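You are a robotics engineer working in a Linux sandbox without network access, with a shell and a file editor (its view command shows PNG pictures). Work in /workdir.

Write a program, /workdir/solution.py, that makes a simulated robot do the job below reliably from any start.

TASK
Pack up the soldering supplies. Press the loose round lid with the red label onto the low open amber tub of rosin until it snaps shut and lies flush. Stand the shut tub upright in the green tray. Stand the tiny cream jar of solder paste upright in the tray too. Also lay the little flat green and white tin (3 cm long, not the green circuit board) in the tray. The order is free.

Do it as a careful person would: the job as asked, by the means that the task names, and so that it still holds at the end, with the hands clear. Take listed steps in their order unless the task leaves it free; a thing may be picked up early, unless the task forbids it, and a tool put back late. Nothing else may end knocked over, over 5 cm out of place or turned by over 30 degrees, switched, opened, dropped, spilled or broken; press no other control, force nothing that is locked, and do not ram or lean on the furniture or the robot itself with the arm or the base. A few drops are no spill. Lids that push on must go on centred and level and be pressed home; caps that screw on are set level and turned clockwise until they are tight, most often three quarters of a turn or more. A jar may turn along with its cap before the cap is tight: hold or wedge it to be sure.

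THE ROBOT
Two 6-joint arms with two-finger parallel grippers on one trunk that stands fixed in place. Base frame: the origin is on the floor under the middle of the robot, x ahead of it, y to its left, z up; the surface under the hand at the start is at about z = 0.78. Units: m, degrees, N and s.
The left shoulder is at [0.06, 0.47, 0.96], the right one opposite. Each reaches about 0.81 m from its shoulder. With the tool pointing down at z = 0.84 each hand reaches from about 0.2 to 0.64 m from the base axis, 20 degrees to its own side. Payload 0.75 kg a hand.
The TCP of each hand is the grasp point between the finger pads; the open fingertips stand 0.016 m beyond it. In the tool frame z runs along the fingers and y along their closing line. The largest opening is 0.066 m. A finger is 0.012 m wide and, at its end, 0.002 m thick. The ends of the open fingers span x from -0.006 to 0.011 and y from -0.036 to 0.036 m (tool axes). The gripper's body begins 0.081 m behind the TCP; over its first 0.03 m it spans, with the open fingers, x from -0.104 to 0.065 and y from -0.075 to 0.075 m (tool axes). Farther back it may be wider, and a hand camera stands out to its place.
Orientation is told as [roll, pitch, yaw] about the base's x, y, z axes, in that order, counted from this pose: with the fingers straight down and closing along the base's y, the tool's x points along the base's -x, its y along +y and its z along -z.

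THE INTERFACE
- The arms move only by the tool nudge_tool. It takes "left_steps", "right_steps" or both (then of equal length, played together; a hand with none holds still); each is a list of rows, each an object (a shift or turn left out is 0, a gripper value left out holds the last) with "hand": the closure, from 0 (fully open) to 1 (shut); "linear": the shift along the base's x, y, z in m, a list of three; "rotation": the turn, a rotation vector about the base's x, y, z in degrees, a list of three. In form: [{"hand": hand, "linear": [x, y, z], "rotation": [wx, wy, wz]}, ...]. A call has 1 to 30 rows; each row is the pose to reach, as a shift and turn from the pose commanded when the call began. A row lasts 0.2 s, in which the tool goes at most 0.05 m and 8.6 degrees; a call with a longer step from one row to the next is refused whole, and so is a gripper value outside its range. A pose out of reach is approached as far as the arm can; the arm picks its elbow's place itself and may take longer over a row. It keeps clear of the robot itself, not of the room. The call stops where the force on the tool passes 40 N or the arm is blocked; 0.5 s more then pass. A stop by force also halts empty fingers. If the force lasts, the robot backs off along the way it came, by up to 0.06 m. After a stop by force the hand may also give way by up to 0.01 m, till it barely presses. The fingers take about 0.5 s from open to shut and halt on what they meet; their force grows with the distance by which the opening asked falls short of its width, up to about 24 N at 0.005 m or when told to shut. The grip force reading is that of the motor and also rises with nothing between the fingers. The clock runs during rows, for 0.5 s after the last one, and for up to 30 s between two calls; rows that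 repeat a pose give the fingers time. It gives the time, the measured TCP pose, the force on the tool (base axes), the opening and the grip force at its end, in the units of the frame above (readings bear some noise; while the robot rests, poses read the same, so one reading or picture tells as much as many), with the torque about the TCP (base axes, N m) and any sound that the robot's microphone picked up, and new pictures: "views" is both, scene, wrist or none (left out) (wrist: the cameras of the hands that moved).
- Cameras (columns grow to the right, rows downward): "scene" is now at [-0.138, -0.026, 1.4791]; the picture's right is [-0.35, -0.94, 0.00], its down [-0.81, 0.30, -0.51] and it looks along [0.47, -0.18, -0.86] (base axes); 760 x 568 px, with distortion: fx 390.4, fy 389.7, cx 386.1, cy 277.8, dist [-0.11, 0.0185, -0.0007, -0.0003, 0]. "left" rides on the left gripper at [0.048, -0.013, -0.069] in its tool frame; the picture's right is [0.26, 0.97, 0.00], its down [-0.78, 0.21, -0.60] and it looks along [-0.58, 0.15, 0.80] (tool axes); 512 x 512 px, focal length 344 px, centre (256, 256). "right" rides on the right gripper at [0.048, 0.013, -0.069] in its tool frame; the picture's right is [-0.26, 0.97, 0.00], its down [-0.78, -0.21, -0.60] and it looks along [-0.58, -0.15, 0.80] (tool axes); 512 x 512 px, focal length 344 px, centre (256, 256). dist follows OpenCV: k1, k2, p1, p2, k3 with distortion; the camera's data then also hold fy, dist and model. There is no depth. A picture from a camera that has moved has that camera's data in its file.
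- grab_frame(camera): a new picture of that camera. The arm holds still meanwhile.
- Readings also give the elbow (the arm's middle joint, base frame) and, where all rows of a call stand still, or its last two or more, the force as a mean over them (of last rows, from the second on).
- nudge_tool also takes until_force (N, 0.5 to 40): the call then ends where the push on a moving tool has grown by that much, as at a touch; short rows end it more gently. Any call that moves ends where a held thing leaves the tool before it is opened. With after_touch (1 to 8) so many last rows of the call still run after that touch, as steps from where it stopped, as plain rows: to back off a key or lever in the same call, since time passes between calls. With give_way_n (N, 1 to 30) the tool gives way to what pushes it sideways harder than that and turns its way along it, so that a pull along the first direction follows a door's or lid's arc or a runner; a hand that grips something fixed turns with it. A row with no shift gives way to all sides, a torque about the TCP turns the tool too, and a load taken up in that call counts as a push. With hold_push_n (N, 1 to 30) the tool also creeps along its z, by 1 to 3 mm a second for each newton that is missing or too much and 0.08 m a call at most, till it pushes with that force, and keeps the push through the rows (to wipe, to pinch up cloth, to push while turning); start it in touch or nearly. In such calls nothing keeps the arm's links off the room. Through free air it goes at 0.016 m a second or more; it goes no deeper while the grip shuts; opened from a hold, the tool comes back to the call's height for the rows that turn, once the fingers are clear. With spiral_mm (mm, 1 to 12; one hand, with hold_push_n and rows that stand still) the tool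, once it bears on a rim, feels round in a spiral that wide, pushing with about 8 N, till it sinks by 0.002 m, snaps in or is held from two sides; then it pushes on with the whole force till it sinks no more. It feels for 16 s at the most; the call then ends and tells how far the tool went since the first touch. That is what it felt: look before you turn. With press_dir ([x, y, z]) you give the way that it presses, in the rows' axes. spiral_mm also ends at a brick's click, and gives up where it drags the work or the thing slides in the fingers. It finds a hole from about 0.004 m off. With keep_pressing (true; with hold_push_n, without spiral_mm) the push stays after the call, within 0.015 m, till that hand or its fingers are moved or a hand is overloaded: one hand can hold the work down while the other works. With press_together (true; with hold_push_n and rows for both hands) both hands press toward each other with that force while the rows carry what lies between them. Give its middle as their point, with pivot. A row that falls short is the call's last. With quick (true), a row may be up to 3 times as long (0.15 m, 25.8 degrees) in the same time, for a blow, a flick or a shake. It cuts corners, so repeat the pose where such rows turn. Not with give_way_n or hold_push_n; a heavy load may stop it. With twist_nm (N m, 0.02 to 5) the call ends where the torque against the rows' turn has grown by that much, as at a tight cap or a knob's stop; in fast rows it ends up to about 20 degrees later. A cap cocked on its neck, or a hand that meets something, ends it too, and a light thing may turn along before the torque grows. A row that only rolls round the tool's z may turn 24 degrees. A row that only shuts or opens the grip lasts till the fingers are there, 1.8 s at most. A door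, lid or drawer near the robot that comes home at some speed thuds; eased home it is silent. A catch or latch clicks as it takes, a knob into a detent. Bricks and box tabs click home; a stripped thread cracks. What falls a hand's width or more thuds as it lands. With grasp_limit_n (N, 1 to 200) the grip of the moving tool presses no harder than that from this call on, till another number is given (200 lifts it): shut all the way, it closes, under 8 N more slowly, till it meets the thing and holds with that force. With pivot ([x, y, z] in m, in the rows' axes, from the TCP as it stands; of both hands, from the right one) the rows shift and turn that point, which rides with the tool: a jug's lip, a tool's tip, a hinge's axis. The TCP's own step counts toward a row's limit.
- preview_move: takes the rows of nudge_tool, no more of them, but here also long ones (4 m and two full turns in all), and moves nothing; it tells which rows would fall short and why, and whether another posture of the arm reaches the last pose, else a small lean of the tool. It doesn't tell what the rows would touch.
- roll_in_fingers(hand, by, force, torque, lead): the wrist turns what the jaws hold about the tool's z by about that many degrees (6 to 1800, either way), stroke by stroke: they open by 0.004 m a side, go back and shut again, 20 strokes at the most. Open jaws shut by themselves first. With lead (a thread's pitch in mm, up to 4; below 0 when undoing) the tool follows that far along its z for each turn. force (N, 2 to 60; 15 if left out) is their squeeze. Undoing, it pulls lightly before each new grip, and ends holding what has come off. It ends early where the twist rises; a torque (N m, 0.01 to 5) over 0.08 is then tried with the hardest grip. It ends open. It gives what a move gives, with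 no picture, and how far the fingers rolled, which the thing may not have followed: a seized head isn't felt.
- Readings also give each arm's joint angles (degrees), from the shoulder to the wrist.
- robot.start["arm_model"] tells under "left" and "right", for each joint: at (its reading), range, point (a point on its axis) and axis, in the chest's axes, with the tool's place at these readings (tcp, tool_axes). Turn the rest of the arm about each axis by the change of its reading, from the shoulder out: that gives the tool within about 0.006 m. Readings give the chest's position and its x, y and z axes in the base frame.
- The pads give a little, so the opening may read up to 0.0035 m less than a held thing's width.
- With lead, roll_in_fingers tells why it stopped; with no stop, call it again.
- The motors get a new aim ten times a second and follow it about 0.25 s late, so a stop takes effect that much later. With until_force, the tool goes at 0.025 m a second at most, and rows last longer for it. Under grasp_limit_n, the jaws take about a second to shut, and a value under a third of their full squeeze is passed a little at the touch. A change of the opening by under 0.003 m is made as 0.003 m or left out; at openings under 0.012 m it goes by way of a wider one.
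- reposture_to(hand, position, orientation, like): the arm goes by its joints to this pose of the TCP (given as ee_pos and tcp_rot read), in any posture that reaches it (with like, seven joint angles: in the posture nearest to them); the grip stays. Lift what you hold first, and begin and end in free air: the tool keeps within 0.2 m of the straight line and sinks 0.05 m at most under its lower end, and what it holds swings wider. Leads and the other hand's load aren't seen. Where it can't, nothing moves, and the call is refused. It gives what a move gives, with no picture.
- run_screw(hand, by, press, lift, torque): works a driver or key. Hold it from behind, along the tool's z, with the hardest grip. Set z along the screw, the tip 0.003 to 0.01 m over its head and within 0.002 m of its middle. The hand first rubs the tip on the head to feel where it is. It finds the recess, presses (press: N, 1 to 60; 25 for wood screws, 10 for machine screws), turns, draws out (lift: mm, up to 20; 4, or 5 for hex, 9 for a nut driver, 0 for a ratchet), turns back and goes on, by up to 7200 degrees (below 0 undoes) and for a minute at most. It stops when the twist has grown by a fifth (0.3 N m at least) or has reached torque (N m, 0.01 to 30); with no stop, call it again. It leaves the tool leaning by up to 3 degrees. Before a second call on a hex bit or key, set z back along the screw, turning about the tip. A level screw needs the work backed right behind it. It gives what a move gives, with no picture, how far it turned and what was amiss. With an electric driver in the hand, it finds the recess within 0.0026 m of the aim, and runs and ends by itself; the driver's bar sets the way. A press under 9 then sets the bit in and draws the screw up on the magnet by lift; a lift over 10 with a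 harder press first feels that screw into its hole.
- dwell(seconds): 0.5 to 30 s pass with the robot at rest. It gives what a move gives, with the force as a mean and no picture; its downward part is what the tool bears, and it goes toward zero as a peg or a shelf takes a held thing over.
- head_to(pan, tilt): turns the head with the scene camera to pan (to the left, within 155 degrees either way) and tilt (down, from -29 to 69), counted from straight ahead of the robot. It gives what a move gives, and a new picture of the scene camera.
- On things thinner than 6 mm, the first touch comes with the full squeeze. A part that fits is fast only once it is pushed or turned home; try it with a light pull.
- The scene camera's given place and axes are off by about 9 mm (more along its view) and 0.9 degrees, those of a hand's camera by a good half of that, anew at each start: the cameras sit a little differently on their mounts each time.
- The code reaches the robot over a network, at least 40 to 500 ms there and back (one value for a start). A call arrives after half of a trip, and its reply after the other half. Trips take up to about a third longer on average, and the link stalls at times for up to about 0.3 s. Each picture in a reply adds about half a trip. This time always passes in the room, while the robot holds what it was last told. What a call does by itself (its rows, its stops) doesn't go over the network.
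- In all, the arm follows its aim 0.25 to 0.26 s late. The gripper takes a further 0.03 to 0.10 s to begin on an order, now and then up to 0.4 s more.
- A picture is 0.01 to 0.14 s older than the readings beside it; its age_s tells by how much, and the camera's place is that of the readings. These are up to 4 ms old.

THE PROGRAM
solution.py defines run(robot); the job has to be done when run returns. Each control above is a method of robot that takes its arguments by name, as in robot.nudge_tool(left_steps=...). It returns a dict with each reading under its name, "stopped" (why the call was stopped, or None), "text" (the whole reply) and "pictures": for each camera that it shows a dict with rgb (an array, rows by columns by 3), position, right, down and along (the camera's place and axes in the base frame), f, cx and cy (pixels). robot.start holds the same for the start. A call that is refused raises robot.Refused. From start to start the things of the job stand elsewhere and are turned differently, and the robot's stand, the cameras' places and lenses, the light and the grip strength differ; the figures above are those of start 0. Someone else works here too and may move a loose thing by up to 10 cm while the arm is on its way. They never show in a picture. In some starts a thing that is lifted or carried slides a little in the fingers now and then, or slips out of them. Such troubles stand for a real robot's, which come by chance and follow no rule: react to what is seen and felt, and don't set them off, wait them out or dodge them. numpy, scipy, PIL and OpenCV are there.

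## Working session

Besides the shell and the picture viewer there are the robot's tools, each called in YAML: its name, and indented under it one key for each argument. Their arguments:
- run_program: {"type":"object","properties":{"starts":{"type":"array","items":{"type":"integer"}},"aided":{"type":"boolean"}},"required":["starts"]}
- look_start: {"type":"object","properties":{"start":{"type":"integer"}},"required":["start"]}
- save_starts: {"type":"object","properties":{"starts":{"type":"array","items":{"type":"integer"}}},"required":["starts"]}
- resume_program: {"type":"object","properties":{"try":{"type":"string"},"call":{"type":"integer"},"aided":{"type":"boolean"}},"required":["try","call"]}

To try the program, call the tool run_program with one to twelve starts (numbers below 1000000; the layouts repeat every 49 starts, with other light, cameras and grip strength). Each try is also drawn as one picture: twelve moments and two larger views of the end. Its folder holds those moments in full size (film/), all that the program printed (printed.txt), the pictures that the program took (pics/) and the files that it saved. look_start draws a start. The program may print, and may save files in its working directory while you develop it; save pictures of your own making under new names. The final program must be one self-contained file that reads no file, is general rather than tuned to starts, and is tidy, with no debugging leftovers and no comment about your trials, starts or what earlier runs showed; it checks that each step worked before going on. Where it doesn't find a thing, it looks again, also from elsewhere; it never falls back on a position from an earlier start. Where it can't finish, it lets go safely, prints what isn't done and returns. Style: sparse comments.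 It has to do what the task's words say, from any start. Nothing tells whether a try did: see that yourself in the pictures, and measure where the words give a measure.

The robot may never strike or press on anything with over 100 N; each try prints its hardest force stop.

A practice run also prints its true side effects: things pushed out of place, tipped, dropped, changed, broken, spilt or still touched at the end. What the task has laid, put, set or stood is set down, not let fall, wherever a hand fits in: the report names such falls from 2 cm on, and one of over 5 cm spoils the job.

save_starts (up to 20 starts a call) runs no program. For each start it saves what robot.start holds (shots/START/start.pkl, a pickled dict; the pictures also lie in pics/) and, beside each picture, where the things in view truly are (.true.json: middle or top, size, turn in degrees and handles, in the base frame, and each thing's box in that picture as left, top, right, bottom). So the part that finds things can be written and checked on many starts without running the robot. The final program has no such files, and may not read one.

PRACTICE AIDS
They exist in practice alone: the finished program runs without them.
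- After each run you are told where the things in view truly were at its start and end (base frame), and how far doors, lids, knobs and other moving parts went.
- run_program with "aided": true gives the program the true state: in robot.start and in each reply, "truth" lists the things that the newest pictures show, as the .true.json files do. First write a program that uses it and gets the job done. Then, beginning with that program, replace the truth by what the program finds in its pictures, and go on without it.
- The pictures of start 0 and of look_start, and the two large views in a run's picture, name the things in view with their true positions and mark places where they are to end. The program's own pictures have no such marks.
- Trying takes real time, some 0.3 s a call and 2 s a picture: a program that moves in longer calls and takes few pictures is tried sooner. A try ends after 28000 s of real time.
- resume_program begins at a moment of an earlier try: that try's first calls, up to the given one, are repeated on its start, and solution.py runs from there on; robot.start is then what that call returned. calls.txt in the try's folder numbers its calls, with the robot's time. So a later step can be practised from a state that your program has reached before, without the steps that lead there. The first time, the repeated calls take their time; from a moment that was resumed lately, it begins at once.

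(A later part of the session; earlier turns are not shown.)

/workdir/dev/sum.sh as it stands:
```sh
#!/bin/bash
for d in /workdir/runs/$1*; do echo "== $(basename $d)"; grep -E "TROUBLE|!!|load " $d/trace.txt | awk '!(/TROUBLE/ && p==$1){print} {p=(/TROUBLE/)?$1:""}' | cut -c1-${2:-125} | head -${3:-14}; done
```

run_program:
  starts: [3,5,7,8,9,11]

```text
start 3: the program ran to its end; ended at 400 s after 197 calls; force stops 0; side effects: none; picture: runs/020_start3/film.png
truly, at the start (base frame, m): rosin tub middle [0.41, 0.045, 0.791], turned -66.0 degrees; solder wick tin middle [0.424, -0.023, 0.783], turned 164.0 degrees; finished tray top [0.44, -0.136, 0.784], turned -88.0 degrees; solder paste jar middle [0.3, 0.01, 0.795], turned -90.0 degrees; tray for finished repairs middle [0.44, -0.136, 0.793], turned -88.0 degrees; lid middle [0.3, 0.01, 0.807], turned -90.0 degrees; lid middle [0.33, 0.15, 0.784], turned -90.0 degrees; speaker board middle [0.525, 0.0, 0.781], turned -90.0 degrees; soldering iron middle [0.565, 0.126, 0.811], turned 0.0 degrees; iron rest middle [0.565, 0.135, 0.8], turned -90.0 degrees; yellow cloth middle [0.711, -0.234, 0.783], its own corners [[0.63, -0.162, 0.787], [0.64, -0.309, 0.783], [0.787, -0.304, 0.784], [0.774, -0.161, 0.783]], 100% lying open; spare battery middle [0.722, -0.075, 0.782], turned 94.0 degrees
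truly, at the end (base frame, m): rosin tub middle [0.483, -0.135, 0.795], turned -96.0 degrees; solder wick tin middle [0.423, -0.136, 0.787], turned 90.0 degrees; finished tray top [0.44, -0.136, 0.784], turned -88.0 degrees; solder paste jar middle [0.38, -0.137, 0.799], turned -135.0 degrees; iron cord middle [0.552, 0.398, 0.786]; lid middle [0.38, -0.137, 0.811], turned -135.0 degrees; tray for finished repairs middle [0.44, -0.136, 0.793], turned -88.0 degrees; lid middle [0.483, -0.135, 0.804], turned -118.0 degrees; station heat knob middle [0.649, 0.414, 0.807], turned to -120.0 degrees (shut -120.0, open 120.0); plastic card middle [0.666, 0.456, 0.78], turned -178.0 degrees; soldering iron middle [0.565, 0.126, 0.811], turned 0.0 degrees; soldering station middle [0.688, 0.394, 0.805], turned -148.0 degrees; iron rest middle [0.565, 0.135, 0.8], turned -90.0 degrees
truly, parts that move: station heat knob turns from -120 (shut) to 120 (open) degrees: -120 at the start, -120 to -120 on the way, -120 at the end

start 5: the program ran to its end; ended at 573 s after 262 calls; force stops 0; side effects: none; picture: runs/020_start5/film.png
truly, at the start (base frame, m): rosin tub middle [0.461, 0.109, 0.791], turned -26.0 degrees; solder wick tin middle [0.475, 0.013, 0.783], turned -116.0 degrees; finished tray top [0.352, -0.144, 0.784], turned 55.0 degrees; solder paste jar middle [0.3, 0.01, 0.795], turned -90.0 degrees; lid middle [0.33, 0.15, 0.784], turned -90.0 degrees; tray for finished repairs middle [0.352, -0.144, 0.793], turned 55.0 degrees; lid middle [0.3, 0.01, 0.807], turned -90.0 degrees; soldering iron middle [0.565, 0.126, 0.811], turned 0.0 degrees; iron rest middle [0.565, 0.135, 0.8], turned -90.0 degrees; speaker board middle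 [0.525, 0.0, 0.781], turned -90.0 degrees; brass wool middle [0.675, 0.1, 0.794]; iron cord middle [0.552, 0.398, 0.786]; brass wool pot middle [0.675, 0.1, 0.795], turned -90.0 degrees; screw dish middle [0.695, 0.2, 0.787], turned -90.0 degrees
truly, at the end (base frame, m): rosin tub middle [0.391, -0.169, 0.795], turned -80.0 degrees; solder wick tin middle [0.34, -0.131, 0.787], turned -71.0 degrees; finished tray top [0.357, -0.142, 0.784], turned 55.0 degrees; solder paste jar middle [0.305, -0.106, 0.799], turned -165.0 degrees; iron cord middle [0.552, 0.398, 0.786]; lid middle [0.391, -0.169, 0.804], turned -149.0 degrees; tray for finished repairs middle [0.357, -0.142, 0.793], turned 55.0 degrees; lid middle [0.305, -0.106, 0.811], turned -165.0 degrees; station heat knob middle [0.649, 0.414, 0.807], turned to -120.0 degrees (shut -120.0, open 120.0); SIM adapter middle [0.632, 0.423, 0.781], turned 4.0 degrees; soldering iron middle [0.565, 0.126, 0.811], turned 0.0 degrees; plastic card middle [0.665, 0.457, 0.78], turned -178.0 degrees; soldering station middle [0.688, 0.394, 0.805], turned -148.0 degrees; iron rest middle [0.565, 0.135, 0.8], turned -90.0 degrees; sticker film middle [0.678, 0.504, 0.781], turned -166.0 degrees
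truly, parts that move: station heat knob turns from -120 (shut) to 120 (open) degrees: -120 at the start, -120 to -120 on the way, -120 at the end; top drawer slides from 0 (shut) to 273 (open) mm: 0 at the start, 0 to 0 on the way, 0 at the end
Trying again: the tin is not where it was.

start 7: the program ran to its end; ended at 487 s after 228 calls; force stops 0; side effects: none; picture: runs/020_start7/film.png
truly, at the start (base frame, m): rosin tub middle [0.413, 0.067, 0.791], turned 17.0 degrees; solder wick tin middle [0.46, -0.013, 0.783], turned 130.0 degrees; finished tray top [0.418, -0.208, 0.784], turned 86.0 degrees; solder paste jar middle [0.3, -0.09, 0.795], turned -90.0 degrees; tray for finished repairs middle [0.418, -0.208, 0.793], turned 86.0 degrees; lid middle [0.33, 0.05, 0.784], turned -90.0 degrees; lid middle [0.3, -0.09, 0.807], turned -90.0 degrees; speaker board middle [0.525, -0.1, 0.781], turned -90.0 degrees; soldering iron middle [0.565, 0.026, 0.811], turned 0.0 degrees; yellow cloth middle [0.711, -0.334, 0.783], its own corners [[0.63, -0.262, 0.787], [0.64, -0.409, 0.783], [0.787, -0.404, 0.784], [0.774, -0.261, 0.783]], 100% lying open; iron rest middle [0.565, 0.035, 0.8], turned -90.0 degrees; spare battery middle [0.722, -0.175, 0.782], turned 94.0 degrees; new speaker middle [0.725, -0.115, 0.782], turned -90.0 degrees; brass wool middle [0.675, 0.0, 0.794]; brass wool pot middle [0.675, 0.0, 0.795], turned -90.0 degrees; iron cord middle [0.552, 0.298, 0.786]
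truly, at the end (base frame, m): rosin tub middle [0.461, -0.213, 0.795], turned -11.0 degrees; solder wick tin middle [0.398, -0.209, 0.787], turned 19.0 degrees; finished tray top [0.418, -0.208, 0.784], turned 86.0 degrees; solder paste jar middle [0.354, -0.203, 0.799], turned -134.0 degrees; lid middle [0.354, -0.203, 0.811], turned -134.0 degrees; lid middle [0.461, -0.213, 0.804], turned -111.0 degrees; tray for finished repairs middle [0.418, -0.208, 0.793], turned 86.0 degrees; iron cord middle [0.552, 0.298, 0.786]; station heat knob middle [0.649, 0.314, 0.807], turned to -120.0 degrees (shut -120.0, open 120.0); SIM adapter middle [0.632, 0.323, 0.781], turned 4.0 degrees; plastic card middle [0.666, 0.356, 0.78], turned -178.0 degrees; sticker film middle [0.678, 0.403, 0.781], turned -166.0 degrees; soldering station middle [0.688, 0.294, 0.805], turned -148.0 degrees; speaker board middle [0.525, -0.1, 0.781], turned -90.0 degrees
truly, parts that move: station heat knob turns from -120 (shut) to 120 (open) degrees: -120 at the start, -120 to -120 on the way, -120 at the end; station power switch turns from -10 (shut) to 10 (open) degrees: -10 at the start, -10 to -10 on the way, -10 at the end
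Trying again: the tin has moved.

start 8: the program ran to its end; ended at 467 s after 202 calls; force stops 0; side effects: none; picture: runs/020_start8/film.png
truly, at the start (base frame, m): rosin tub middle [0.449, -0.043, 0.791], turned -43.0 degrees; solder wick tin middle [0.51, 0.056, 0.783], turned 77.0 degrees; finished tray top [0.51, -0.212, 0.784], turned 87.0 degrees; solder paste jar middle [0.35, -0.04, 0.795], turned -90.0 degrees; lid middle [0.35, -0.04, 0.807], turned -90.0 degrees; lid middle [0.38, 0.1, 0.784], turned -90.0 degrees; tray for finished repairs middle [0.51, -0.212, 0.793], turned 87.0 degrees; speaker board middle [0.575, -0.05, 0.781], turned -90.0 degrees; soldering iron middle [0.615, 0.076, 0.811], turned 0.0 degrees; iron rest middle [0.615, 0.085, 0.8], turned -90.0 degrees
truly, at the end (base frame, m): rosin tub middle [0.556, -0.212, 0.795], turned -41.0 degrees; solder wick tin middle [0.491, -0.213, 0.787], turned 17.0 degrees; finished tray top [0.511, -0.211, 0.784], turned 87.0 degrees; solder paste jar middle [0.452, -0.207, 0.799], turned -134.0 degrees; lid middle [0.452, -0.207, 0.811], turned -134.0 degrees; tray for finished repairs middle [0.511, -0.211, 0.793], turned 87.0 degrees; iron cord middle [0.602, 0.348, 0.786]; lid middle [0.556, -0.212, 0.804], turned -114.0 degrees; station heat knob middle [0.699, 0.364, 0.807], turned to -120.0 degrees (shut -120.0, open 120.0); plastic card middle [0.716, 0.406, 0.78], turned -178.0 degrees
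truly, parts that move: station heat knob turns from -120 (shut) to 120 (open) degrees: -120 at the start, -120 to -120 on the way, -120 at the end; station power switch turns from -10 (shut) to 10 (open) degrees: -10 at the start, -10 to -10 on the way, -10 at the end; top drawer slides from 0 (shut) to 273 (open) mm: 0 at the start, 0 to 0 on the way, 0 at the end

start 9: the program ran to its end; ended at 393 s after 197 calls; force stops 0; side effects: none; picture: runs/020_start9/film.png
truly, at the start (base frame, m): rosin tub middle [0.377, -0.031, 0.791], turned 11.0 degrees; solder wick tin middle [0.374, -0.098, 0.783], turned -32.0 degrees; finished tray top [0.414, -0.222, 0.784], turned -70.0 degrees; solder paste jar middle [0.25, -0.09, 0.795], turned -90.0 degrees; lid middle [0.28, 0.05, 0.784], turned -90.0 degrees; lid middle [0.25, -0.09, 0.807], turned -90.0 degrees; tray for finished repairs middle [0.414, -0.222, 0.793], turned -70.0 degrees; soldering iron middle [0.515, 0.026, 0.811], turned 0.0 degrees; iron rest middle [0.515, 0.035, 0.8], turned -90.0 degrees; speaker board middle [0.475, -0.1, 0.781], turned -90.0 degrees; brass wool middle [0.625, 0.0, 0.794]; brass wool pot middle [0.625, 0.0, 0.795], turned -90.0 degrees; yellow cloth middle [0.661, -0.334, 0.783], its own corners [[0.58, -0.262, 0.787], [0.59, -0.409, 0.783], [0.737, -0.404, 0.784], [0.724, -0.26, 0.783]], 100% lying open; iron cord middle [0.502, 0.298, 0.786]; screw dish middle [0.645, 0.1, 0.787], turned -90.0 degrees
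truly, at the end (base frame, m): rosin tub middle [0.454, -0.208, 0.795], turned 24.0 degrees; solder wick tin middle [0.396, -0.23, 0.787], turned -62.0 degrees; finished tray top [0.414, -0.222, 0.784], turned -70.0 degrees; solder paste jar middle [0.355, -0.244, 0.799], turned -120.0 degrees; lid middle [0.355, -0.244, 0.811], turned -120.0 degrees; tray for finished repairs middle [0.414, -0.222, 0.793], turned -70.0 degrees; iron cord middle [0.502, 0.298, 0.786]; lid middle [0.454, -0.208, 0.804], turned -96.0 degrees; station heat knob middle [0.599, 0.314, 0.807], turned to -120.0 degrees (shut -120.0, open 120.0); SIM adapter middle [0.582, 0.323, 0.781], turned 4.0 degrees; plastic card middle [0.615, 0.357, 0.78], turned -178.0 degrees; sticker film middle [0.628, 0.404, 0.781], turned -166.0 degrees; soldering station middle [0.638, 0.294, 0.805], turned -148.0 degrees; yellow cloth middle [0.661, -0.334, 0.783], its own corners [[0.58, -0.262, 0.787], [0.59, -0.409, 0.783], [0.737, -0.404, 0.784], [0.724, -0.26, 0.783]], 100% lying open; connector strip middle [0.669, 0.411, 0.781], turned -165.0 degrees; speaker board middle [0.475, -0.1, 0.781], turned -90.0 degrees
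truly, parts that move: station heat knob turns from -120 (shut) to 120 (open) degrees: -120 at the start, -120 to -120 on the way, -120 at the end; station power switch turns from -10 (shut) to 10 (open) degrees: -10 at the start, -10 to -10 on the way, -10 at the end

start 11: the program ran to its end; ended at 521 s after 227 calls; force stops 0; side effects: none; picture: runs/020_start11/film.png
truly, at the start (base frame, m): rosin tub middle [0.413, 0.049, 0.791], turned 12.0 degrees; solder wick tin middle [0.338, -0.04, 0.783], turned -9.0 degrees; finished tray top [0.382, -0.289, 0.784], turned 32.0 degrees; solder paste jar middle [0.3, -0.09, 0.795], turned -90.0 degrees; lid middle [0.33, 0.05, 0.784], turned -90.0 degrees; lid middle [0.3, -0.09, 0.807], turned -90.0 degrees; tray for finished repairs middle [0.382, -0.289, 0.793], turned 32.0 degrees; soldering iron middle [0.565, 0.026, 0.811], turned 0.0 degrees; speaker board middle [0.525, -0.1, 0.781], turned -90.0 degrees; iron rest middle [0.565, 0.035, 0.8], turned -90.0 degrees; brass wool middle [0.675, 0.0, 0.794]; brass wool pot middle [0.675, 0.0, 0.795], turned -90.0 degrees; yellow cloth middle [0.711, -0.334, 0.783], its own corners [[0.63, -0.262, 0.787], [0.64, -0.409, 0.783], [0.787, -0.404, 0.784], [0.774, -0.261, 0.783]], 100% lying open; iron cord middle [0.552, 0.298, 0.786]; screw dish middle [0.695, 0.1, 0.787], turned -90.0 degrees; spare battery middle [0.722, -0.175, 0.782], turned 94.0 degrees
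truly, at the end (base frame, m): rosin tub middle [0.402, -0.323, 0.795], turned -98.0 degrees; solder wick tin middle [0.374, -0.276, 0.787], turned -144.0 degrees; finished tray top [0.382, -0.289, 0.784], turned 32.0 degrees; solder paste jar middle [0.355, -0.245, 0.799], turned -104.0 degrees; lid middle [0.402, -0.323, 0.804], turned -156.0 degrees; tray for finished repairs middle [0.382, -0.289, 0.793], turned 32.0 degrees; lid middle [0.355, -0.245, 0.811], turned -104.0 degrees; iron cord middle [0.552, 0.298, 0.786]; station heat knob middle [0.649, 0.314, 0.807], turned to -120.0 degrees (shut -120.0, open 120.0); SIM adapter middle [0.632, 0.323, 0.781], turned 4.0 degrees; plastic card middle [0.666, 0.356, 0.78], turned -178.0 degrees; sticker film middle [0.678, 0.403, 0.781], turned -166.0 degrees; speaker board middle [0.525, -0.1, 0.781], turned -90.0 degrees; SIM adapter middle [0.696, 0.446, 0.78], turned -147.0 degrees; soldering station middle [0.688, 0.294, 0.805], turned -148.0 degrees; yellow cloth middle [0.711, -0.334, 0.783], its own corners [[0.63, -0.262, 0.787], [0.64, -0.409, 0.783], [0.787, -0.404, 0.784], [0.774, -0.261, 0.783]], 100% lying open
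truly, parts that move: station heat knob turns from -120 (shut) to 120 (open) degrees: -120 at the start, -120 to -120 on the way, -120 at the end; station power switch turns from -10 (shut) to 10 (open) degrees: -10 at the start, -10 to -10 on the way, -10 at the end
Trying again: the tub is not where it was.
```

```bash
cd /workdir; dev/sum.sh 020; cp solution.py dev/good_020.py; for s in 3 5 7 8 9 11; do grep -E "grip |place_for" runs/020_start$s/trace.txt | grep -o "R(h[-0-9]*,t[0-9]*)\|grip [0-9.]*" | tr '\n' ' '; echo; done
```

```text
== 020_start11
  [103] pick(left, tub) TROUBLE the tub is not where it was
  [164] load [ 4.5 -0.1 15.7] lean 0.8 <lid [278.2 -34.  816.5] yaw -6 lean 0.1>
  [171] load [ 4.6 -0.1 15.7] lean 0.8 <lid [297.5 -23.3 802.8] yaw -6 lean 0.5>
  [175] load [ 4.6 -0.1 15.7] lean 0.9 <lid [277.7 -36.  816.3] yaw -7 lean 0.5>
  [182] load [ 4.6 -0.1 15.7] lean 1.6 <lid [298.8 -29.9 803. ] yaw -7 lean 0.3>
  [186] load [ 4.6 -0.1 15.8] lean 1.7 <lid [276.9 -41.9 816.1] yaw -6 lean 0.7>
  [192] load [ 4.6 -0.1 15.7] lean 1.7 <lid [297.8 -33.6 800. ] yaw -7 lean 0.6>
 [193] !! None snap [298.7 -40.1 817.4] 0.0624
== 020_start3
  [130] load [ 2.3 -0.1 15.3] lean 0.2 <lid [283.2 -23.4 813.2] yaw -14 lean 0.7>
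  [136] load [ 2.3 -0.1 15.3] lean 0.2 <lid [296.1  -8.6 800. ] yaw -15 lean 0.4>
  [139] load [ 2.3 -0.1 15.3] lean 0.2 <lid [283.  -22.3 813.3] yaw -13 lean 0.2>
  [146] load [ 2.3 -0.1 15.3] lean 0.2 <lid [296.5  -7.1 800. ] yaw -14 lean 0.4>
  [150] load [ 2.3 -0.1 15.3] lean 0.2 <lid [282.9 -22.3 814.6] yaw -14 lean 0.1>
  [163] load [ 2.3 -0.1 15.3] lean 0.3 <lid [296.9  -9.3 794.9] yaw -14 lean 0.1>
 [164] !! None snap [298.  -12.6 811.4] 0.0608
== 020_start5
 [97] pick(right, tin) TROUBLE the tin is not where it was
  [194] load [ 2.5 -0.  15.4] lean 0.3 <lid [291.9 -21.  819.1] yaw -14 lean 0.4>
  [201] load [ 2.5 -0.1 15.4] lean 0.3 <lid [305.5  -4.3 800.5] yaw -14 lean 0.6>
  [204] load [ 2.5 -0.  15.5] lean 0.3 <lid [291.7 -19.4 819.5] yaw -13 lean 0.5>
  [214] load [ 2.5 -0.1 15.5] lean 0.3 <lid [311.9 -11.  803.6] yaw -13 lean 1.0>
  [218] load [ 2.5 -0.  15.5] lean 0.3 <lid [295.4 -27.  821.6] yaw -14 lean 0.6>
  [224] load [ 2.5 -0.  15.5] lean 0.3 <lid [310.4  -9.6 798.4] yaw -13 lean 0.1>
 [225] !! None snap [312.1 -11.6 814.9] 0.0609
== 020_start7
 [74] pick(right, tin) TROUBLE the tin has moved
  [183] load [  3.1   0.   18.4] lean 0.4 <lid [287.5 -36.7 813.4] yaw -7 lean 0.2>
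  [193] load [  3.2   0.   18.4] lean 0.4 <lid [302.4 -20.8 797.6] yaw -7 lean 0.1>
 [194] !! None snap [304.9 -26.2 820.3] 0.0623
== 020_start8
  [158] load [ 2.3 -0.2 15.7] lean 0.4 <lid [342.2 -22.3 814.8] yaw -9 lean 0.3>
  [164] load [ 2.3 -0.2 15.8] lean 0.4 <lid [353.9  -5.2 798.7] yaw -10 lean 0.2>
 [165] !! None snap [356.4  -9.  819.7] 0.0608
== 020_start9
  [134] load [ 2.9 -0.1 16.2] lean 0.0 <lid [266.6 -44.2 815. ] yaw -4 lean 0.3>
  [141] load [ 2.9 -0.1 16.2] lean 0.1 <lid [279.7 -31.5 802.2] yaw -5 lean 0.6>
  [146] load [ 2.9 -0.1 16.2] lean 0.2 <lid [265.9 -46.3 815.8] yaw -4 lean 0.2>
  [163] load [ 2.9 -0.  16.2] lean 0.2 <lid [282.3 -38.4 797.8] yaw -4 lean 0.6>
 [164] !! None snap [283.6 -41.2 815.6] 0.0611
grip 0.029 R(h18,t0) grip 0.0281 R(h-1,t16) grip 0.0559 R(h-66,t9) grip 0.0608 grip 0.061 R(h48,t0) 
grip 0.0296 R(h-12,t0) grip 0.0282 R(h-71,t23) grip 0.0201 R(h109,t8) grip 0.0551 R(h-56,t0) grip 0.0609 grip 0.0609 R(h16,t0) 
grip 0.0285 R(h13,t0) grip 0.0201 R(h-71,t24) grip 0.0201 R(h20,t0) grip 0.0539 R(h-63,t1) grip 0.0623 grip 0.0608 R(h46,t0) 
grip 0.0285 R(h11,t0) grip 0.0281 R(h-58,t23) grip 0.0202 R(h17,t0) grip 0.056 R(h63,t16) grip 0.0608 grip 0.0621 R(h42,t8) 
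grip 0.0297 R(h32,t0) grip 0.0281 R(h28,t0) grip 0.0545 R(h68,t8) grip 0.0611 grip 0.0624 R(h63,t0) 
grip 0.0285 R(h43,t0) grip 0.0281 R(h-54,t0) grip 0.055 R(h-68,t0) grip 0.0624 grip 0.0624 R(h2,t0) 
```

```bash
cd /workdir && wc -l src/*.py && cat build.sh dev/mk.sh dev/sum.sh && cat src/a_geometry.py src/b_view.py src/c_arm.py
```

```text
  110 src/a_geometry.py
  163 src/b_view.py
  172 src/c_arm.py
  107 src/d_calib.py
   93 src/e_find.py
  152 src/f_bench.py
  340 src/g_job.py
   74 src/z_dev.py
 1211 total
#!/bin/bash
cd /workdir; if [ "$1" = dev ]; then cat src/[a-z]_*.py > solution.py; else cat src/[a-y]_*.py > solution.py; fi; python3 -m py_compile solution.py && rm -rf __pycache__
#!/bin/bash
cd /workdir; cat dev/z_head.py dev/z_tail.py > src/z_dev.py; ./build.sh dev
#!/bin/bash
for d in /workdir/runs/$1*; do echo "== $(basename $d)"; grep -E "TROUBLE|!!|load " $d/trace.txt | awk '!(/TROUBLE/ && p==$1){print} {p=(/TROUBLE/)?$1:""}' | cut -c1-${2:-125} | head -${3:-14}; done
"""Shuts the rosin tub and packs it, the paste jar and the wick tin into the green tray."""
import collections
import contextlib
import itertools

import cv2
import numpy as np
from scipy.ndimage import gaussian_filter1d, map_coordinates
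from scipy.spatial.transform import Rotation

UP = np.array([0.0, 0.0, 1.0])
DOWN = np.diag([-1.0, 1.0, -1.0])
JOINTS = [0, 1, 3, 4, 5, 6]
DEG = np.pi / 180


class Trouble(Exception):
    """A step did not work out."""


def turn(vector):
    return Rotation.from_rotvec(vector).as_matrix()


def turn_of(matrix):
    return Rotation.from_matrix(matrix).as_rotvec()


def tidy(matrix):
    return Rotation.from_matrix(matrix).as_matrix()


def wrap(angle, period=2 * np.pi):
    return (angle + period / 2) % period - period / 2


def dist(a, b):
    return float(np.hypot(a[0] - b[0], a[1] - b[1]))


def at(xy, z):
    return np.array([xy[0], xy[1], z], float)


def disc(diameter):
    return diameter, diameter, diameter / 2


def outline(shape, z=0.0):
    """Points round a shape (length, width, corner radius)."""
    length, width, corner = shape
    angles = (np.arange(72) + 0.5) * 5 * DEG
    arc = np.c_[np.cos(angles), np.sin(angles)]
    return np.c_[corner * arc + np.sign(arc) * [length / 2 - corner, width / 2 - corner], np.full(72, z)]


def beyond(shape, points):
    """How far points lie outside a shape, seen from above."""
    length, width, corner = shape
    d = np.abs(points[..., :2]) - [length / 2 - corner, width / 2 - corner]
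    return np.linalg.norm(np.maximum(d, 0), axis=-1) + np.minimum(d.max(-1), 0) - corner


def jacobian(function, x, step=1e-6):
    value = function(x)
    return value, np.stack([(function(x + step * e) - value) / step for e in np.eye(len(x))], -1)


class Chain:
    """Kinematics of one arm."""

    def __init__(self, start, side):
        model = start["arm_model"][side]
        chest = np.round(start["chest position"], 3)
        self.q0 = np.array(model["at"])[JOINTS] * DEG
        self.limits = np.array(model["range"])[JOINTS] * DEG
        axes = np.array(model["axis"])[JOINTS]
        self.axes = axes / np.linalg.norm(axes, axis=1)[:, None]
        self.points = np.array(model["point"])[JOINTS] + chest
        self.p0 = np.array(model["tcp"]) + chest
        self.R0 = tidy(np.array(model["tool_axes"]).T)
        self.shoulder = self.points[1]
        self.hand_length = np.linalg.norm(self.p0 - self.points[4])

    def frames(self, q):
        R, t, axes, points = np.eye(3), np.zeros(3), [], []
        for axis, point, r in zip(self.axes, self.points, turn(self.axes * (q - self.q0)[:, None])):
            axes.append(R @ axis)
            points.append(R @ point + t)
            t, R = R @ (point - r @ point) + t, R @ r
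        return R @ self.p0 + t, R @ self.R0, np.array(axes), np.array(points)

    def forward(self, q):
        return self.frames(q)[:2]

    def jacobian(self, q):
        p, _, axes, points = self.frames(q)
        return np.vstack([np.cross(axes, p - points).T, axes.T])

    def inverse(self, p, R, q):
        q = np.array(q, float)
        for _ in range(60):
            here, facing = self.forward(q)
            error = np.r_[p - here, turn_of(R @ facing.T)]
            if np.abs(error).max() < 1e-6:
                return q
            J = self.jacobian(q)
            step = np.linalg.solve(J.T @ J + 1e-6 * np.eye(6), J.T @ error)
            q += step * min(1, 0.3 / np.abs(step).max())
        raise Trouble("a pose is out of reach")


FINGERTIPS = np.array([0.0033, 0.0, 0.0152])
OPEN = 0.066
WOOD = np.array([120.0, 101.0, 84.0])


def finger_shape(sign, gap, margin=0.0, heights=(0.0, 0.06)):
    """Corners of one finger in the tool frame."""
    return np.array([[x, sign * (gap / 2 + y), FINGERTIPS[2] - h + margin] for h in heights
                     for x in (-0.002 - 0.36 * h - margin, 0.0086 + 0.25 * h + margin)
                     for y in (-margin, 0.002 + 0.5 * h + margin)])


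class View:
    """A picture of a hand's camera, with its pose and with colour maps that do not depend on the light."""

    def __init__(self, picture, table, pose, mount, gap=OPEN):
        self.rgb = np.asarray(picture["rgb"])
        self.c, self.R = pose
        self.focal = picture["f"]
        self.centre = np.array([picture["cx"], picture["cy"]]) - 0.5
        self.table = table
        self.clear = np.ones(self.rgb.shape[:2], np.uint8)
        self.clear[int(0.8 * len(self.clear)):] = 0
        for sign in (-1, 1):
            self.hide(self.pixels((finger_shape(sign, gap, 0.0015, (0.0, 0.055)) - mount[0]) @ mount[1]))
        self.balance()

    @staticmethod
    def stated_pose(picture):
        axes = np.array([picture["right"], picture["down"], picture["along"]]).T
        return np.array(picture["position"], float), tidy(axes)

    def hide(self, pixels):
        cv2.fillConvexPoly(self.clear, cv2.convexHull(np.clip(pixels, -9999, 9999).astype(np.int32)), 0)

    def pixels(self, local):
        return local[..., :2] / np.maximum(local[..., 2:], 1e-3) * self.focal + self.centre

    def project(self, points):
        return self.pixels((points - self.c) @ self.R)

    @staticmethod
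    def sample(image, pixels, order=1):
        return map_coordinates(image, [pixels[..., 1], pixels[..., 0]], order=order, mode="constant")

    def sees(self, points):
        return self.sample(self.clear, self.project(points), 0) > 0

    def sharpness(self, points):
        """Grows with the number of pixels that a level patch at these points fills."""
        rays = self.c - points
        return np.maximum(rays[..., 2], 0) / np.linalg.norm(rays, axis=-1) ** 3

    def balance(self):
        plan = Plan((0.38, 0.0), 0.3, 0.004, self.table)
        pixels = plan.of(self, self.rgb)[plan.of(self, self.clear) > 0].astype(float) + 1
        rg, gb = np.log(pixels[:, 0] / pixels[:, 1]), np.log(pixels[:, 1] / pixels[:, 2])
        wood = (rg > 0.05) & (rg < 0.4) & (gb > 0.03) & (gb < 0.5)
        gain = WOOD / np.median(pixels[wood], 0) if wood.sum() > 60 else np.ones(3)
        r, g, b = np.moveaxis(cv2.GaussianBlur(self.rgb * gain, (0, 0), 0.6).astype(np.float32) + 4, -1, 0)
        self.light = (r + g + b) / np.float32(WOOD.sum() + 12)
        self.warm = (r - g) / (r + g)
        self.yellow = (g - b) / (g + b)
        self.tints = np.dstack(tints(self.light, self.warm, self.yellow))

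    def colour(self, name):
        """How much each pixel has of a colour."""
        def above(values, low, high):
            return np.clip((values - low) / (high - low), 0, 1)

        if name == "red":
            return above(self.warm - 0.3 * self.yellow, 0.12, 0.5)
        if name == "amber":
            return above(self.yellow, 0.15, 0.45) * above(self.warm, -0.06, 0.0) * above(-self.warm, -0.35, -0.25)
        if name == "green":
            return above(-self.warm, -0.02, 0.16) * above(self.yellow, -0.08, -0.02)
        if name == "deep green":
            return above(-self.warm, 0.0, 0.45)
        if name == "bright":
            return 1.5 * np.log(self.light) - 3 * self.warm
        return above(-np.abs(self.warm - 0.085), -0.075, -0.05) * above(
            -np.abs(self.yellow - 0.09), -0.13, -0.08) * above(self.light, 0.25, 0.4)


def tints(light, warm, yellow):
    return np.log(light), 4 * warm, 4 * yellow


class Plan:
    """A square grid on a level plane, onto which pictures are drawn as seen from above."""

    def __init__(self, centre, half, cell, z):
        self.cell = cell
        self.corner = np.array(centre[:2]) - half
        steps = np.arange(round(2 * half / cell) + 1) * cell
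        x, y = np.meshgrid(self.corner[0] + steps, self.corner[1] + steps)
        self.points = np.dstack([x, y, np.full_like(x, z)])
        self.view = self.pixels = None

    def of(self, view, image):
        if view is not self.view:
            self.view, self.pixels = view, np.clip(view.project(self.points), -9, 9999).astype(np.float32)
        return cv2.remap(image, self.pixels, None, cv2.INTER_LINEAR)

    def blend(self, views, images):
        """The mean of the views' images, the sharper ones counting more, and where any of them shows the plane."""
        weights = [(self.of(view, view.clear) * view.sharpness(self.points))[..., None] for view in views]
        total = sum(weight * np.atleast_3d(self.of(*pair)) for weight, pair in zip(weights, zip(views, images)))
        return (total / (sum(weights) + 1e-9)).astype(np.float32), sum(weights)[..., 0] > 0

    def place(self, cells):
        return self.corner + np.asarray(cells) * self.cell


def outline_edges(view, image, points, reach, count=90):
    """Looks across the outline of the projected points for the edge where the image falls off."""
    pixels = view.project(points)
    hull = cv2.convexHull(pixels.astype(np.float32), returnPoints=False).ravel()
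    following = np.roll(hull, -1)
    sides = pixels[following] - pixels[hull]
    lengths = np.linalg.norm(sides, axis=1) + 1e-9
    ends = np.cumsum(lengths)
    along = (np.arange(count) + 0.5) / count * ends[-1]
    side = np.searchsorted(ends, along)
    share = (1 - (ends[side] - along) / lengths[side])[:, None]
    first, second = hull[side], following[side]
    spots = pixels[first] + share * sides[side]
    normals = sides[side][:, ::-1] * [1, -1] / lengths[side][:, None]
    normals *= np.sign(((spots - spots.mean(0)) * normals).sum())
    scale = view.focal / np.linalg.norm(points.mean(0) - view.c)
    offsets = np.arange(-1, 1.001, 0.025) * max(3.0, reach * scale)
    probes = spots[:, None] + offsets[:, None] * normals[:, None]
    step = offsets[1] - offsets[0]
    fall = -gaussian_filter1d(view.sample(image, probes), max(1.0, 1 / step), order=1, mode="nearest") / step
    visible = view.sample(view.clear, probes, 0).all(1)
    found = spots + offsets[fall.argmax(1), None] * normals
    good = visible & (fall.max(1) > 0.03)

    def misses(moved):
        pixels = view.project(moved)
        return (((1 - share) * pixels[first] + share * pixels[second] - found) * normals).sum(1)[good]

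    return misses, visible.sum()


def fit_outline(views, colour, points, x, spread, reaches):
    """Fits x so that points(x) have the outline of a patch of that colour; gives x and the share that agrees."""
    def misses(y):
        return np.concatenate([each(points(y)) for each, _ in edges])

    start, x, prior = np.array(x, float), np.array(x, float), 1 / np.array(spread) ** 2
    images = [view.colour(colour) for view in views]
    for reach in reaches:
        edges = [outline_edges(view, image, points(x), reach) for view, image in zip(views, images)]
        for _ in range(4):
            r, J = jacobian(misses, x)
            if len(r) < 12:
                return start, 0.0
            weights = 1 / (1 + (r / max(0.5, 1.5 * np.median(np.abs(r)))) ** 2)
            x -= np.linalg.solve((J.T * weights) @ J + np.diag(prior), (J.T * weights) @ r + prior * (x - start))
    return x, (np.abs(misses(x)) < 1.5).sum() / max(36, sum(visible for _, visible in edges))


# How far each joint's aim has to lead before friction lets it move.
SLACK = np.array([0.14, 1.2, 0.5, 0.15, 0.28, 0.25]) * DEG
# How far the joints give under the arm's weight for each metre of reach.
SAG = np.array([0, 6.0, 0, 0, 0, 0]) * DEG
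EASY_REACH, FULL_REACH = 0.545, 0.598


def facing(heading, tilt=0.0, bank=0.0):
    """The tool pointing down, its camera looking along the heading, its fingers leaning that way by tilt."""
    return turn(UP * heading) @ turn([0, -tilt, 0]) @ turn([bank, 0, 0]) @ DOWN


def heading_of(R):
    return np.arctan2(-R[0, 1], R[1, 1])


class Arm:
    """Moves one arm by its readings, making up for friction and for the offsets of its joints."""

    def __init__(self, robot, side):
        self.robot, self.side = robot, side
        self.sign = 1 if side == "left" else -1
        self.stated = Chain(robot.start, side)
        self.true = Chain(robot.start, side)
        c, R = View.stated_pose(robot.start["pictures"][side])
        self.stated_mount = (self.stated.R0.T @ (c - self.stated.p0), self.stated.R0.T @ R)
        self.mount = self.stated_mount
        self.bias, self.slack = np.zeros(3), np.zeros(6)
        self.load, self.heard = None, ""
        self.read(robot.start)

    def read(self, reply):
        self.reply = reply
        p = np.array(reply[self.side + "_ee_pos"])
        R = Rotation.from_euler("xyz", reply[self.side + "_tcp_rot"], degrees=True).as_matrix() @ DOWN
        picture = (reply.get("pictures") or {}).get(self.side)
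        if picture:
            c, camera = View.stated_pose(picture)
            R = camera @ self.stated_mount[1].T
            self.bias = c - R @ self.stated_mount[0] - p
        self.q = self.stated.inverse(p + self.bias, R, np.array(reply[self.side + "_joint angles"])[JOINTS] * DEG)
        self.p, self.R = self.true.forward(self.q)
        self.gap = reply[self.side + "_finger_gap"]
        self.heard += str(reply.get("heard") or "")

    def send(self, aims, hand=None, **options):
        """Plays joint aims as rows; tells why the call was stopped, if it was."""
        p0, R0 = self.stated.forward(self.q + self.slack)
        rows = []
        for aim in aims:
            p, R = self.stated.forward(aim)
            rows.append({"linear": (p - p0).tolist(), "rotation": (turn_of(R @ R0.T) / DEG).tolist()})
            if hand is not None:
                rows[-1]["hand"] = float(hand)
        before = self.q
        try:
            self.read(self.robot.nudge_tool(**{self.side + "_steps": rows}, **options))
        except self.robot.Refused as refusal:
            raise Trouble(f"a move was refused ({refusal})") from refusal
        moved = self.q - before
        slack = np.zeros(6) if self.reply["stopped"] else aims[-1] - self.q
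        sliding = np.clip(np.abs(moved) / (0.4 * DEG) - 0.2, 0, 1)
        self.slack = np.clip(slack + sliding * (np.sign(moved) * SLACK - slack), -1.5 * SLACK, 1.5 * SLACK)
        if self.load and self.gap < self.load.kind.body[1] - 0.012:
            name, self.load = self.load.name, None
            raise Trouble(f"the {name} has left the fingers")
        return self.reply["stopped"]

    def hold(self, rows=1, hand=None, **options):
        return self.send([self.q + self.slack] * rows, hand, **options)

    def set_gap(self, gap, **options):
        self.hold(2, np.clip(1 - gap / OPEN, 0, 1), **options)

    def path(self, poses):
        """Joint aims that lead through the poses by as much as friction holds each joint back."""
        q, slack, aims = self.q, self.slack, []
        for p, R in poses:
            ahead = self.true.inverse(p, R, q)
            change = np.clip((ahead - q) / (0.1 * DEG) * SLACK, -2 * SLACK, 2 * SLACK)
            q, slack = ahead, np.clip(slack + change, -SLACK, SLACK)
            aims.append(q + slack - SAG * (self.distance(p) - self.distance(self.p)))
        return aims

    def line(self, p, R, step):
        """Poses on the straight way to a pose, closer together towards both ends."""
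        shift, twist = p - self.p, turn_of(R @ self.R.T)
        length = max(np.linalg.norm(shift), np.linalg.norm(twist) * 0.25)
        steps = np.zeros(0)
        while steps.sum() < length + 1e-9:
            rows = np.arange(len(steps) + 1)
            steps = np.minimum(step, np.minimum(0.005 * (rows + 1), 0.002 * 1.6 ** rows[::-1]))
        return [(self.p + share * shift, turn(share * twist) @ self.R) for share in steps.cumsum() / steps.sum()]

    def move(self, p, R, step=0.022):
        if self.stretch(p, R) > FULL_REACH:
            raise Trouble(f"a place is too far for the {self.side} arm")
        stops = 0
        while stops < 3:
            aims = self.path(self.line(p, R, step))
            if self.send(aims[:30]):
                stops, step = stops + 1, step / 2
            elif len(aims) <= 30:
                return
        raise Trouble(f"the {self.side} arm is held up")

    def trim(self, p, R):
        """One small correction; the stiff shoulder rests where the other joints can do it."""
        error, J = np.r_[p - self.p, turn_of(R @ self.R.T)], self.true.jacobian(self.q)
        change = np.linalg.solve(J, error)
        if abs(change[1]) < 0.35 * DEG:
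            weights, others = np.array([1, 1, 1, 0.04, 0.04, 0.04]), [0, 2, 3, 4, 5]
            change[1] = 0
            change[others] = np.linalg.lstsq(J[:, others] * weights[:, None], error * weights, rcond=None)[0]
        way = np.sign(change) * (np.abs(change) > np.array([0.025, 0.05, 0.04, 0.12, 0.07, 0.3]) * DEG)
        slack = np.where(way != 0, way * np.maximum(way * self.slack, 0.8 * SLACK),
                         np.clip(self.slack, -0.5 * SLACK, 0.5 * SLACK))
        return self.send([self.q + np.clip(0.9 * change * np.abs(way), -2 * DEG, 2 * DEG) + slack])

    def error(self, p, R):
        """How far the tool is from p: along its heading, along its closing line, and up."""
        across = R[:, 1]
        return np.array([np.cross(across, UP), across, UP]) @ (self.p - p)

    def settle(self, p, R, tolerance, tries=12):
        """Corrects the pose, but does not go on pushing against what holds the tool back."""
        strain = 0.0
        for _ in range(tries):
            if np.all(np.abs(self.error(p, R)) <= tolerance) and np.linalg.norm(turn_of(R @ self.R.T)) < 1.2 * DEG:
                break
            before = np.linalg.norm(p - self.p)
            self.trim(p, R)
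            after = np.linalg.norm(p - self.p)
            strain = strain + after if abs(after - before) < 0.15 * before else 0.0
            if strain > 0.008:
                break
        return bool(np.all(np.abs(self.error(p, R)) <= tolerance))

    def go(self, p, R, tolerance=0.003, step=0.022):
        self.move(p, R, step)
        return self.settle(p, R, tolerance)

    def rise(self, z):
        if self.p[2] < z - 0.003:
            p = at(self.p, z)
            excess = max(0.0, self.stretch(p, self.R) - FULL_REACH + 0.005)
            p -= turn(UP * self.outward(p)) @ [1.2 * excess, 0, 0]
            self.go(p, self.R, step=0.005 if z - self.p[2] < 0.06 else 0.012)

    def view(self, table):
        self.hold(views="wrist")
        pose = self.p + self.R @ self.mount[0], self.R @ self.mount[1]
        return View(self.reply["pictures"][self.side], table, pose, self.mount, self.gap)

    def carried(self):
        """The load, which is kept in the tool's frame, in the base frame."""
        return Thing(self.load.name, self.p + self.R @ self.load.p, self.R @ self.load.R)

    def carry(self, thing):
        self.load = Thing(thing.name, self.R.T @ (thing.p - self.p), self.R.T @ thing.R)

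    def distance(self, xy):
        return dist(xy, self.true.shoulder)

    def outward(self, xy):
        return np.arctan2(xy[1] - self.true.shoulder[1], xy[0] - self.true.shoulder[0])

    def stretch(self, p, R):
        """The distance from the shoulder to the wrist."""
        return np.linalg.norm(p - self.true.hand_length * R[:, 2] - self.true.shoulder)
```

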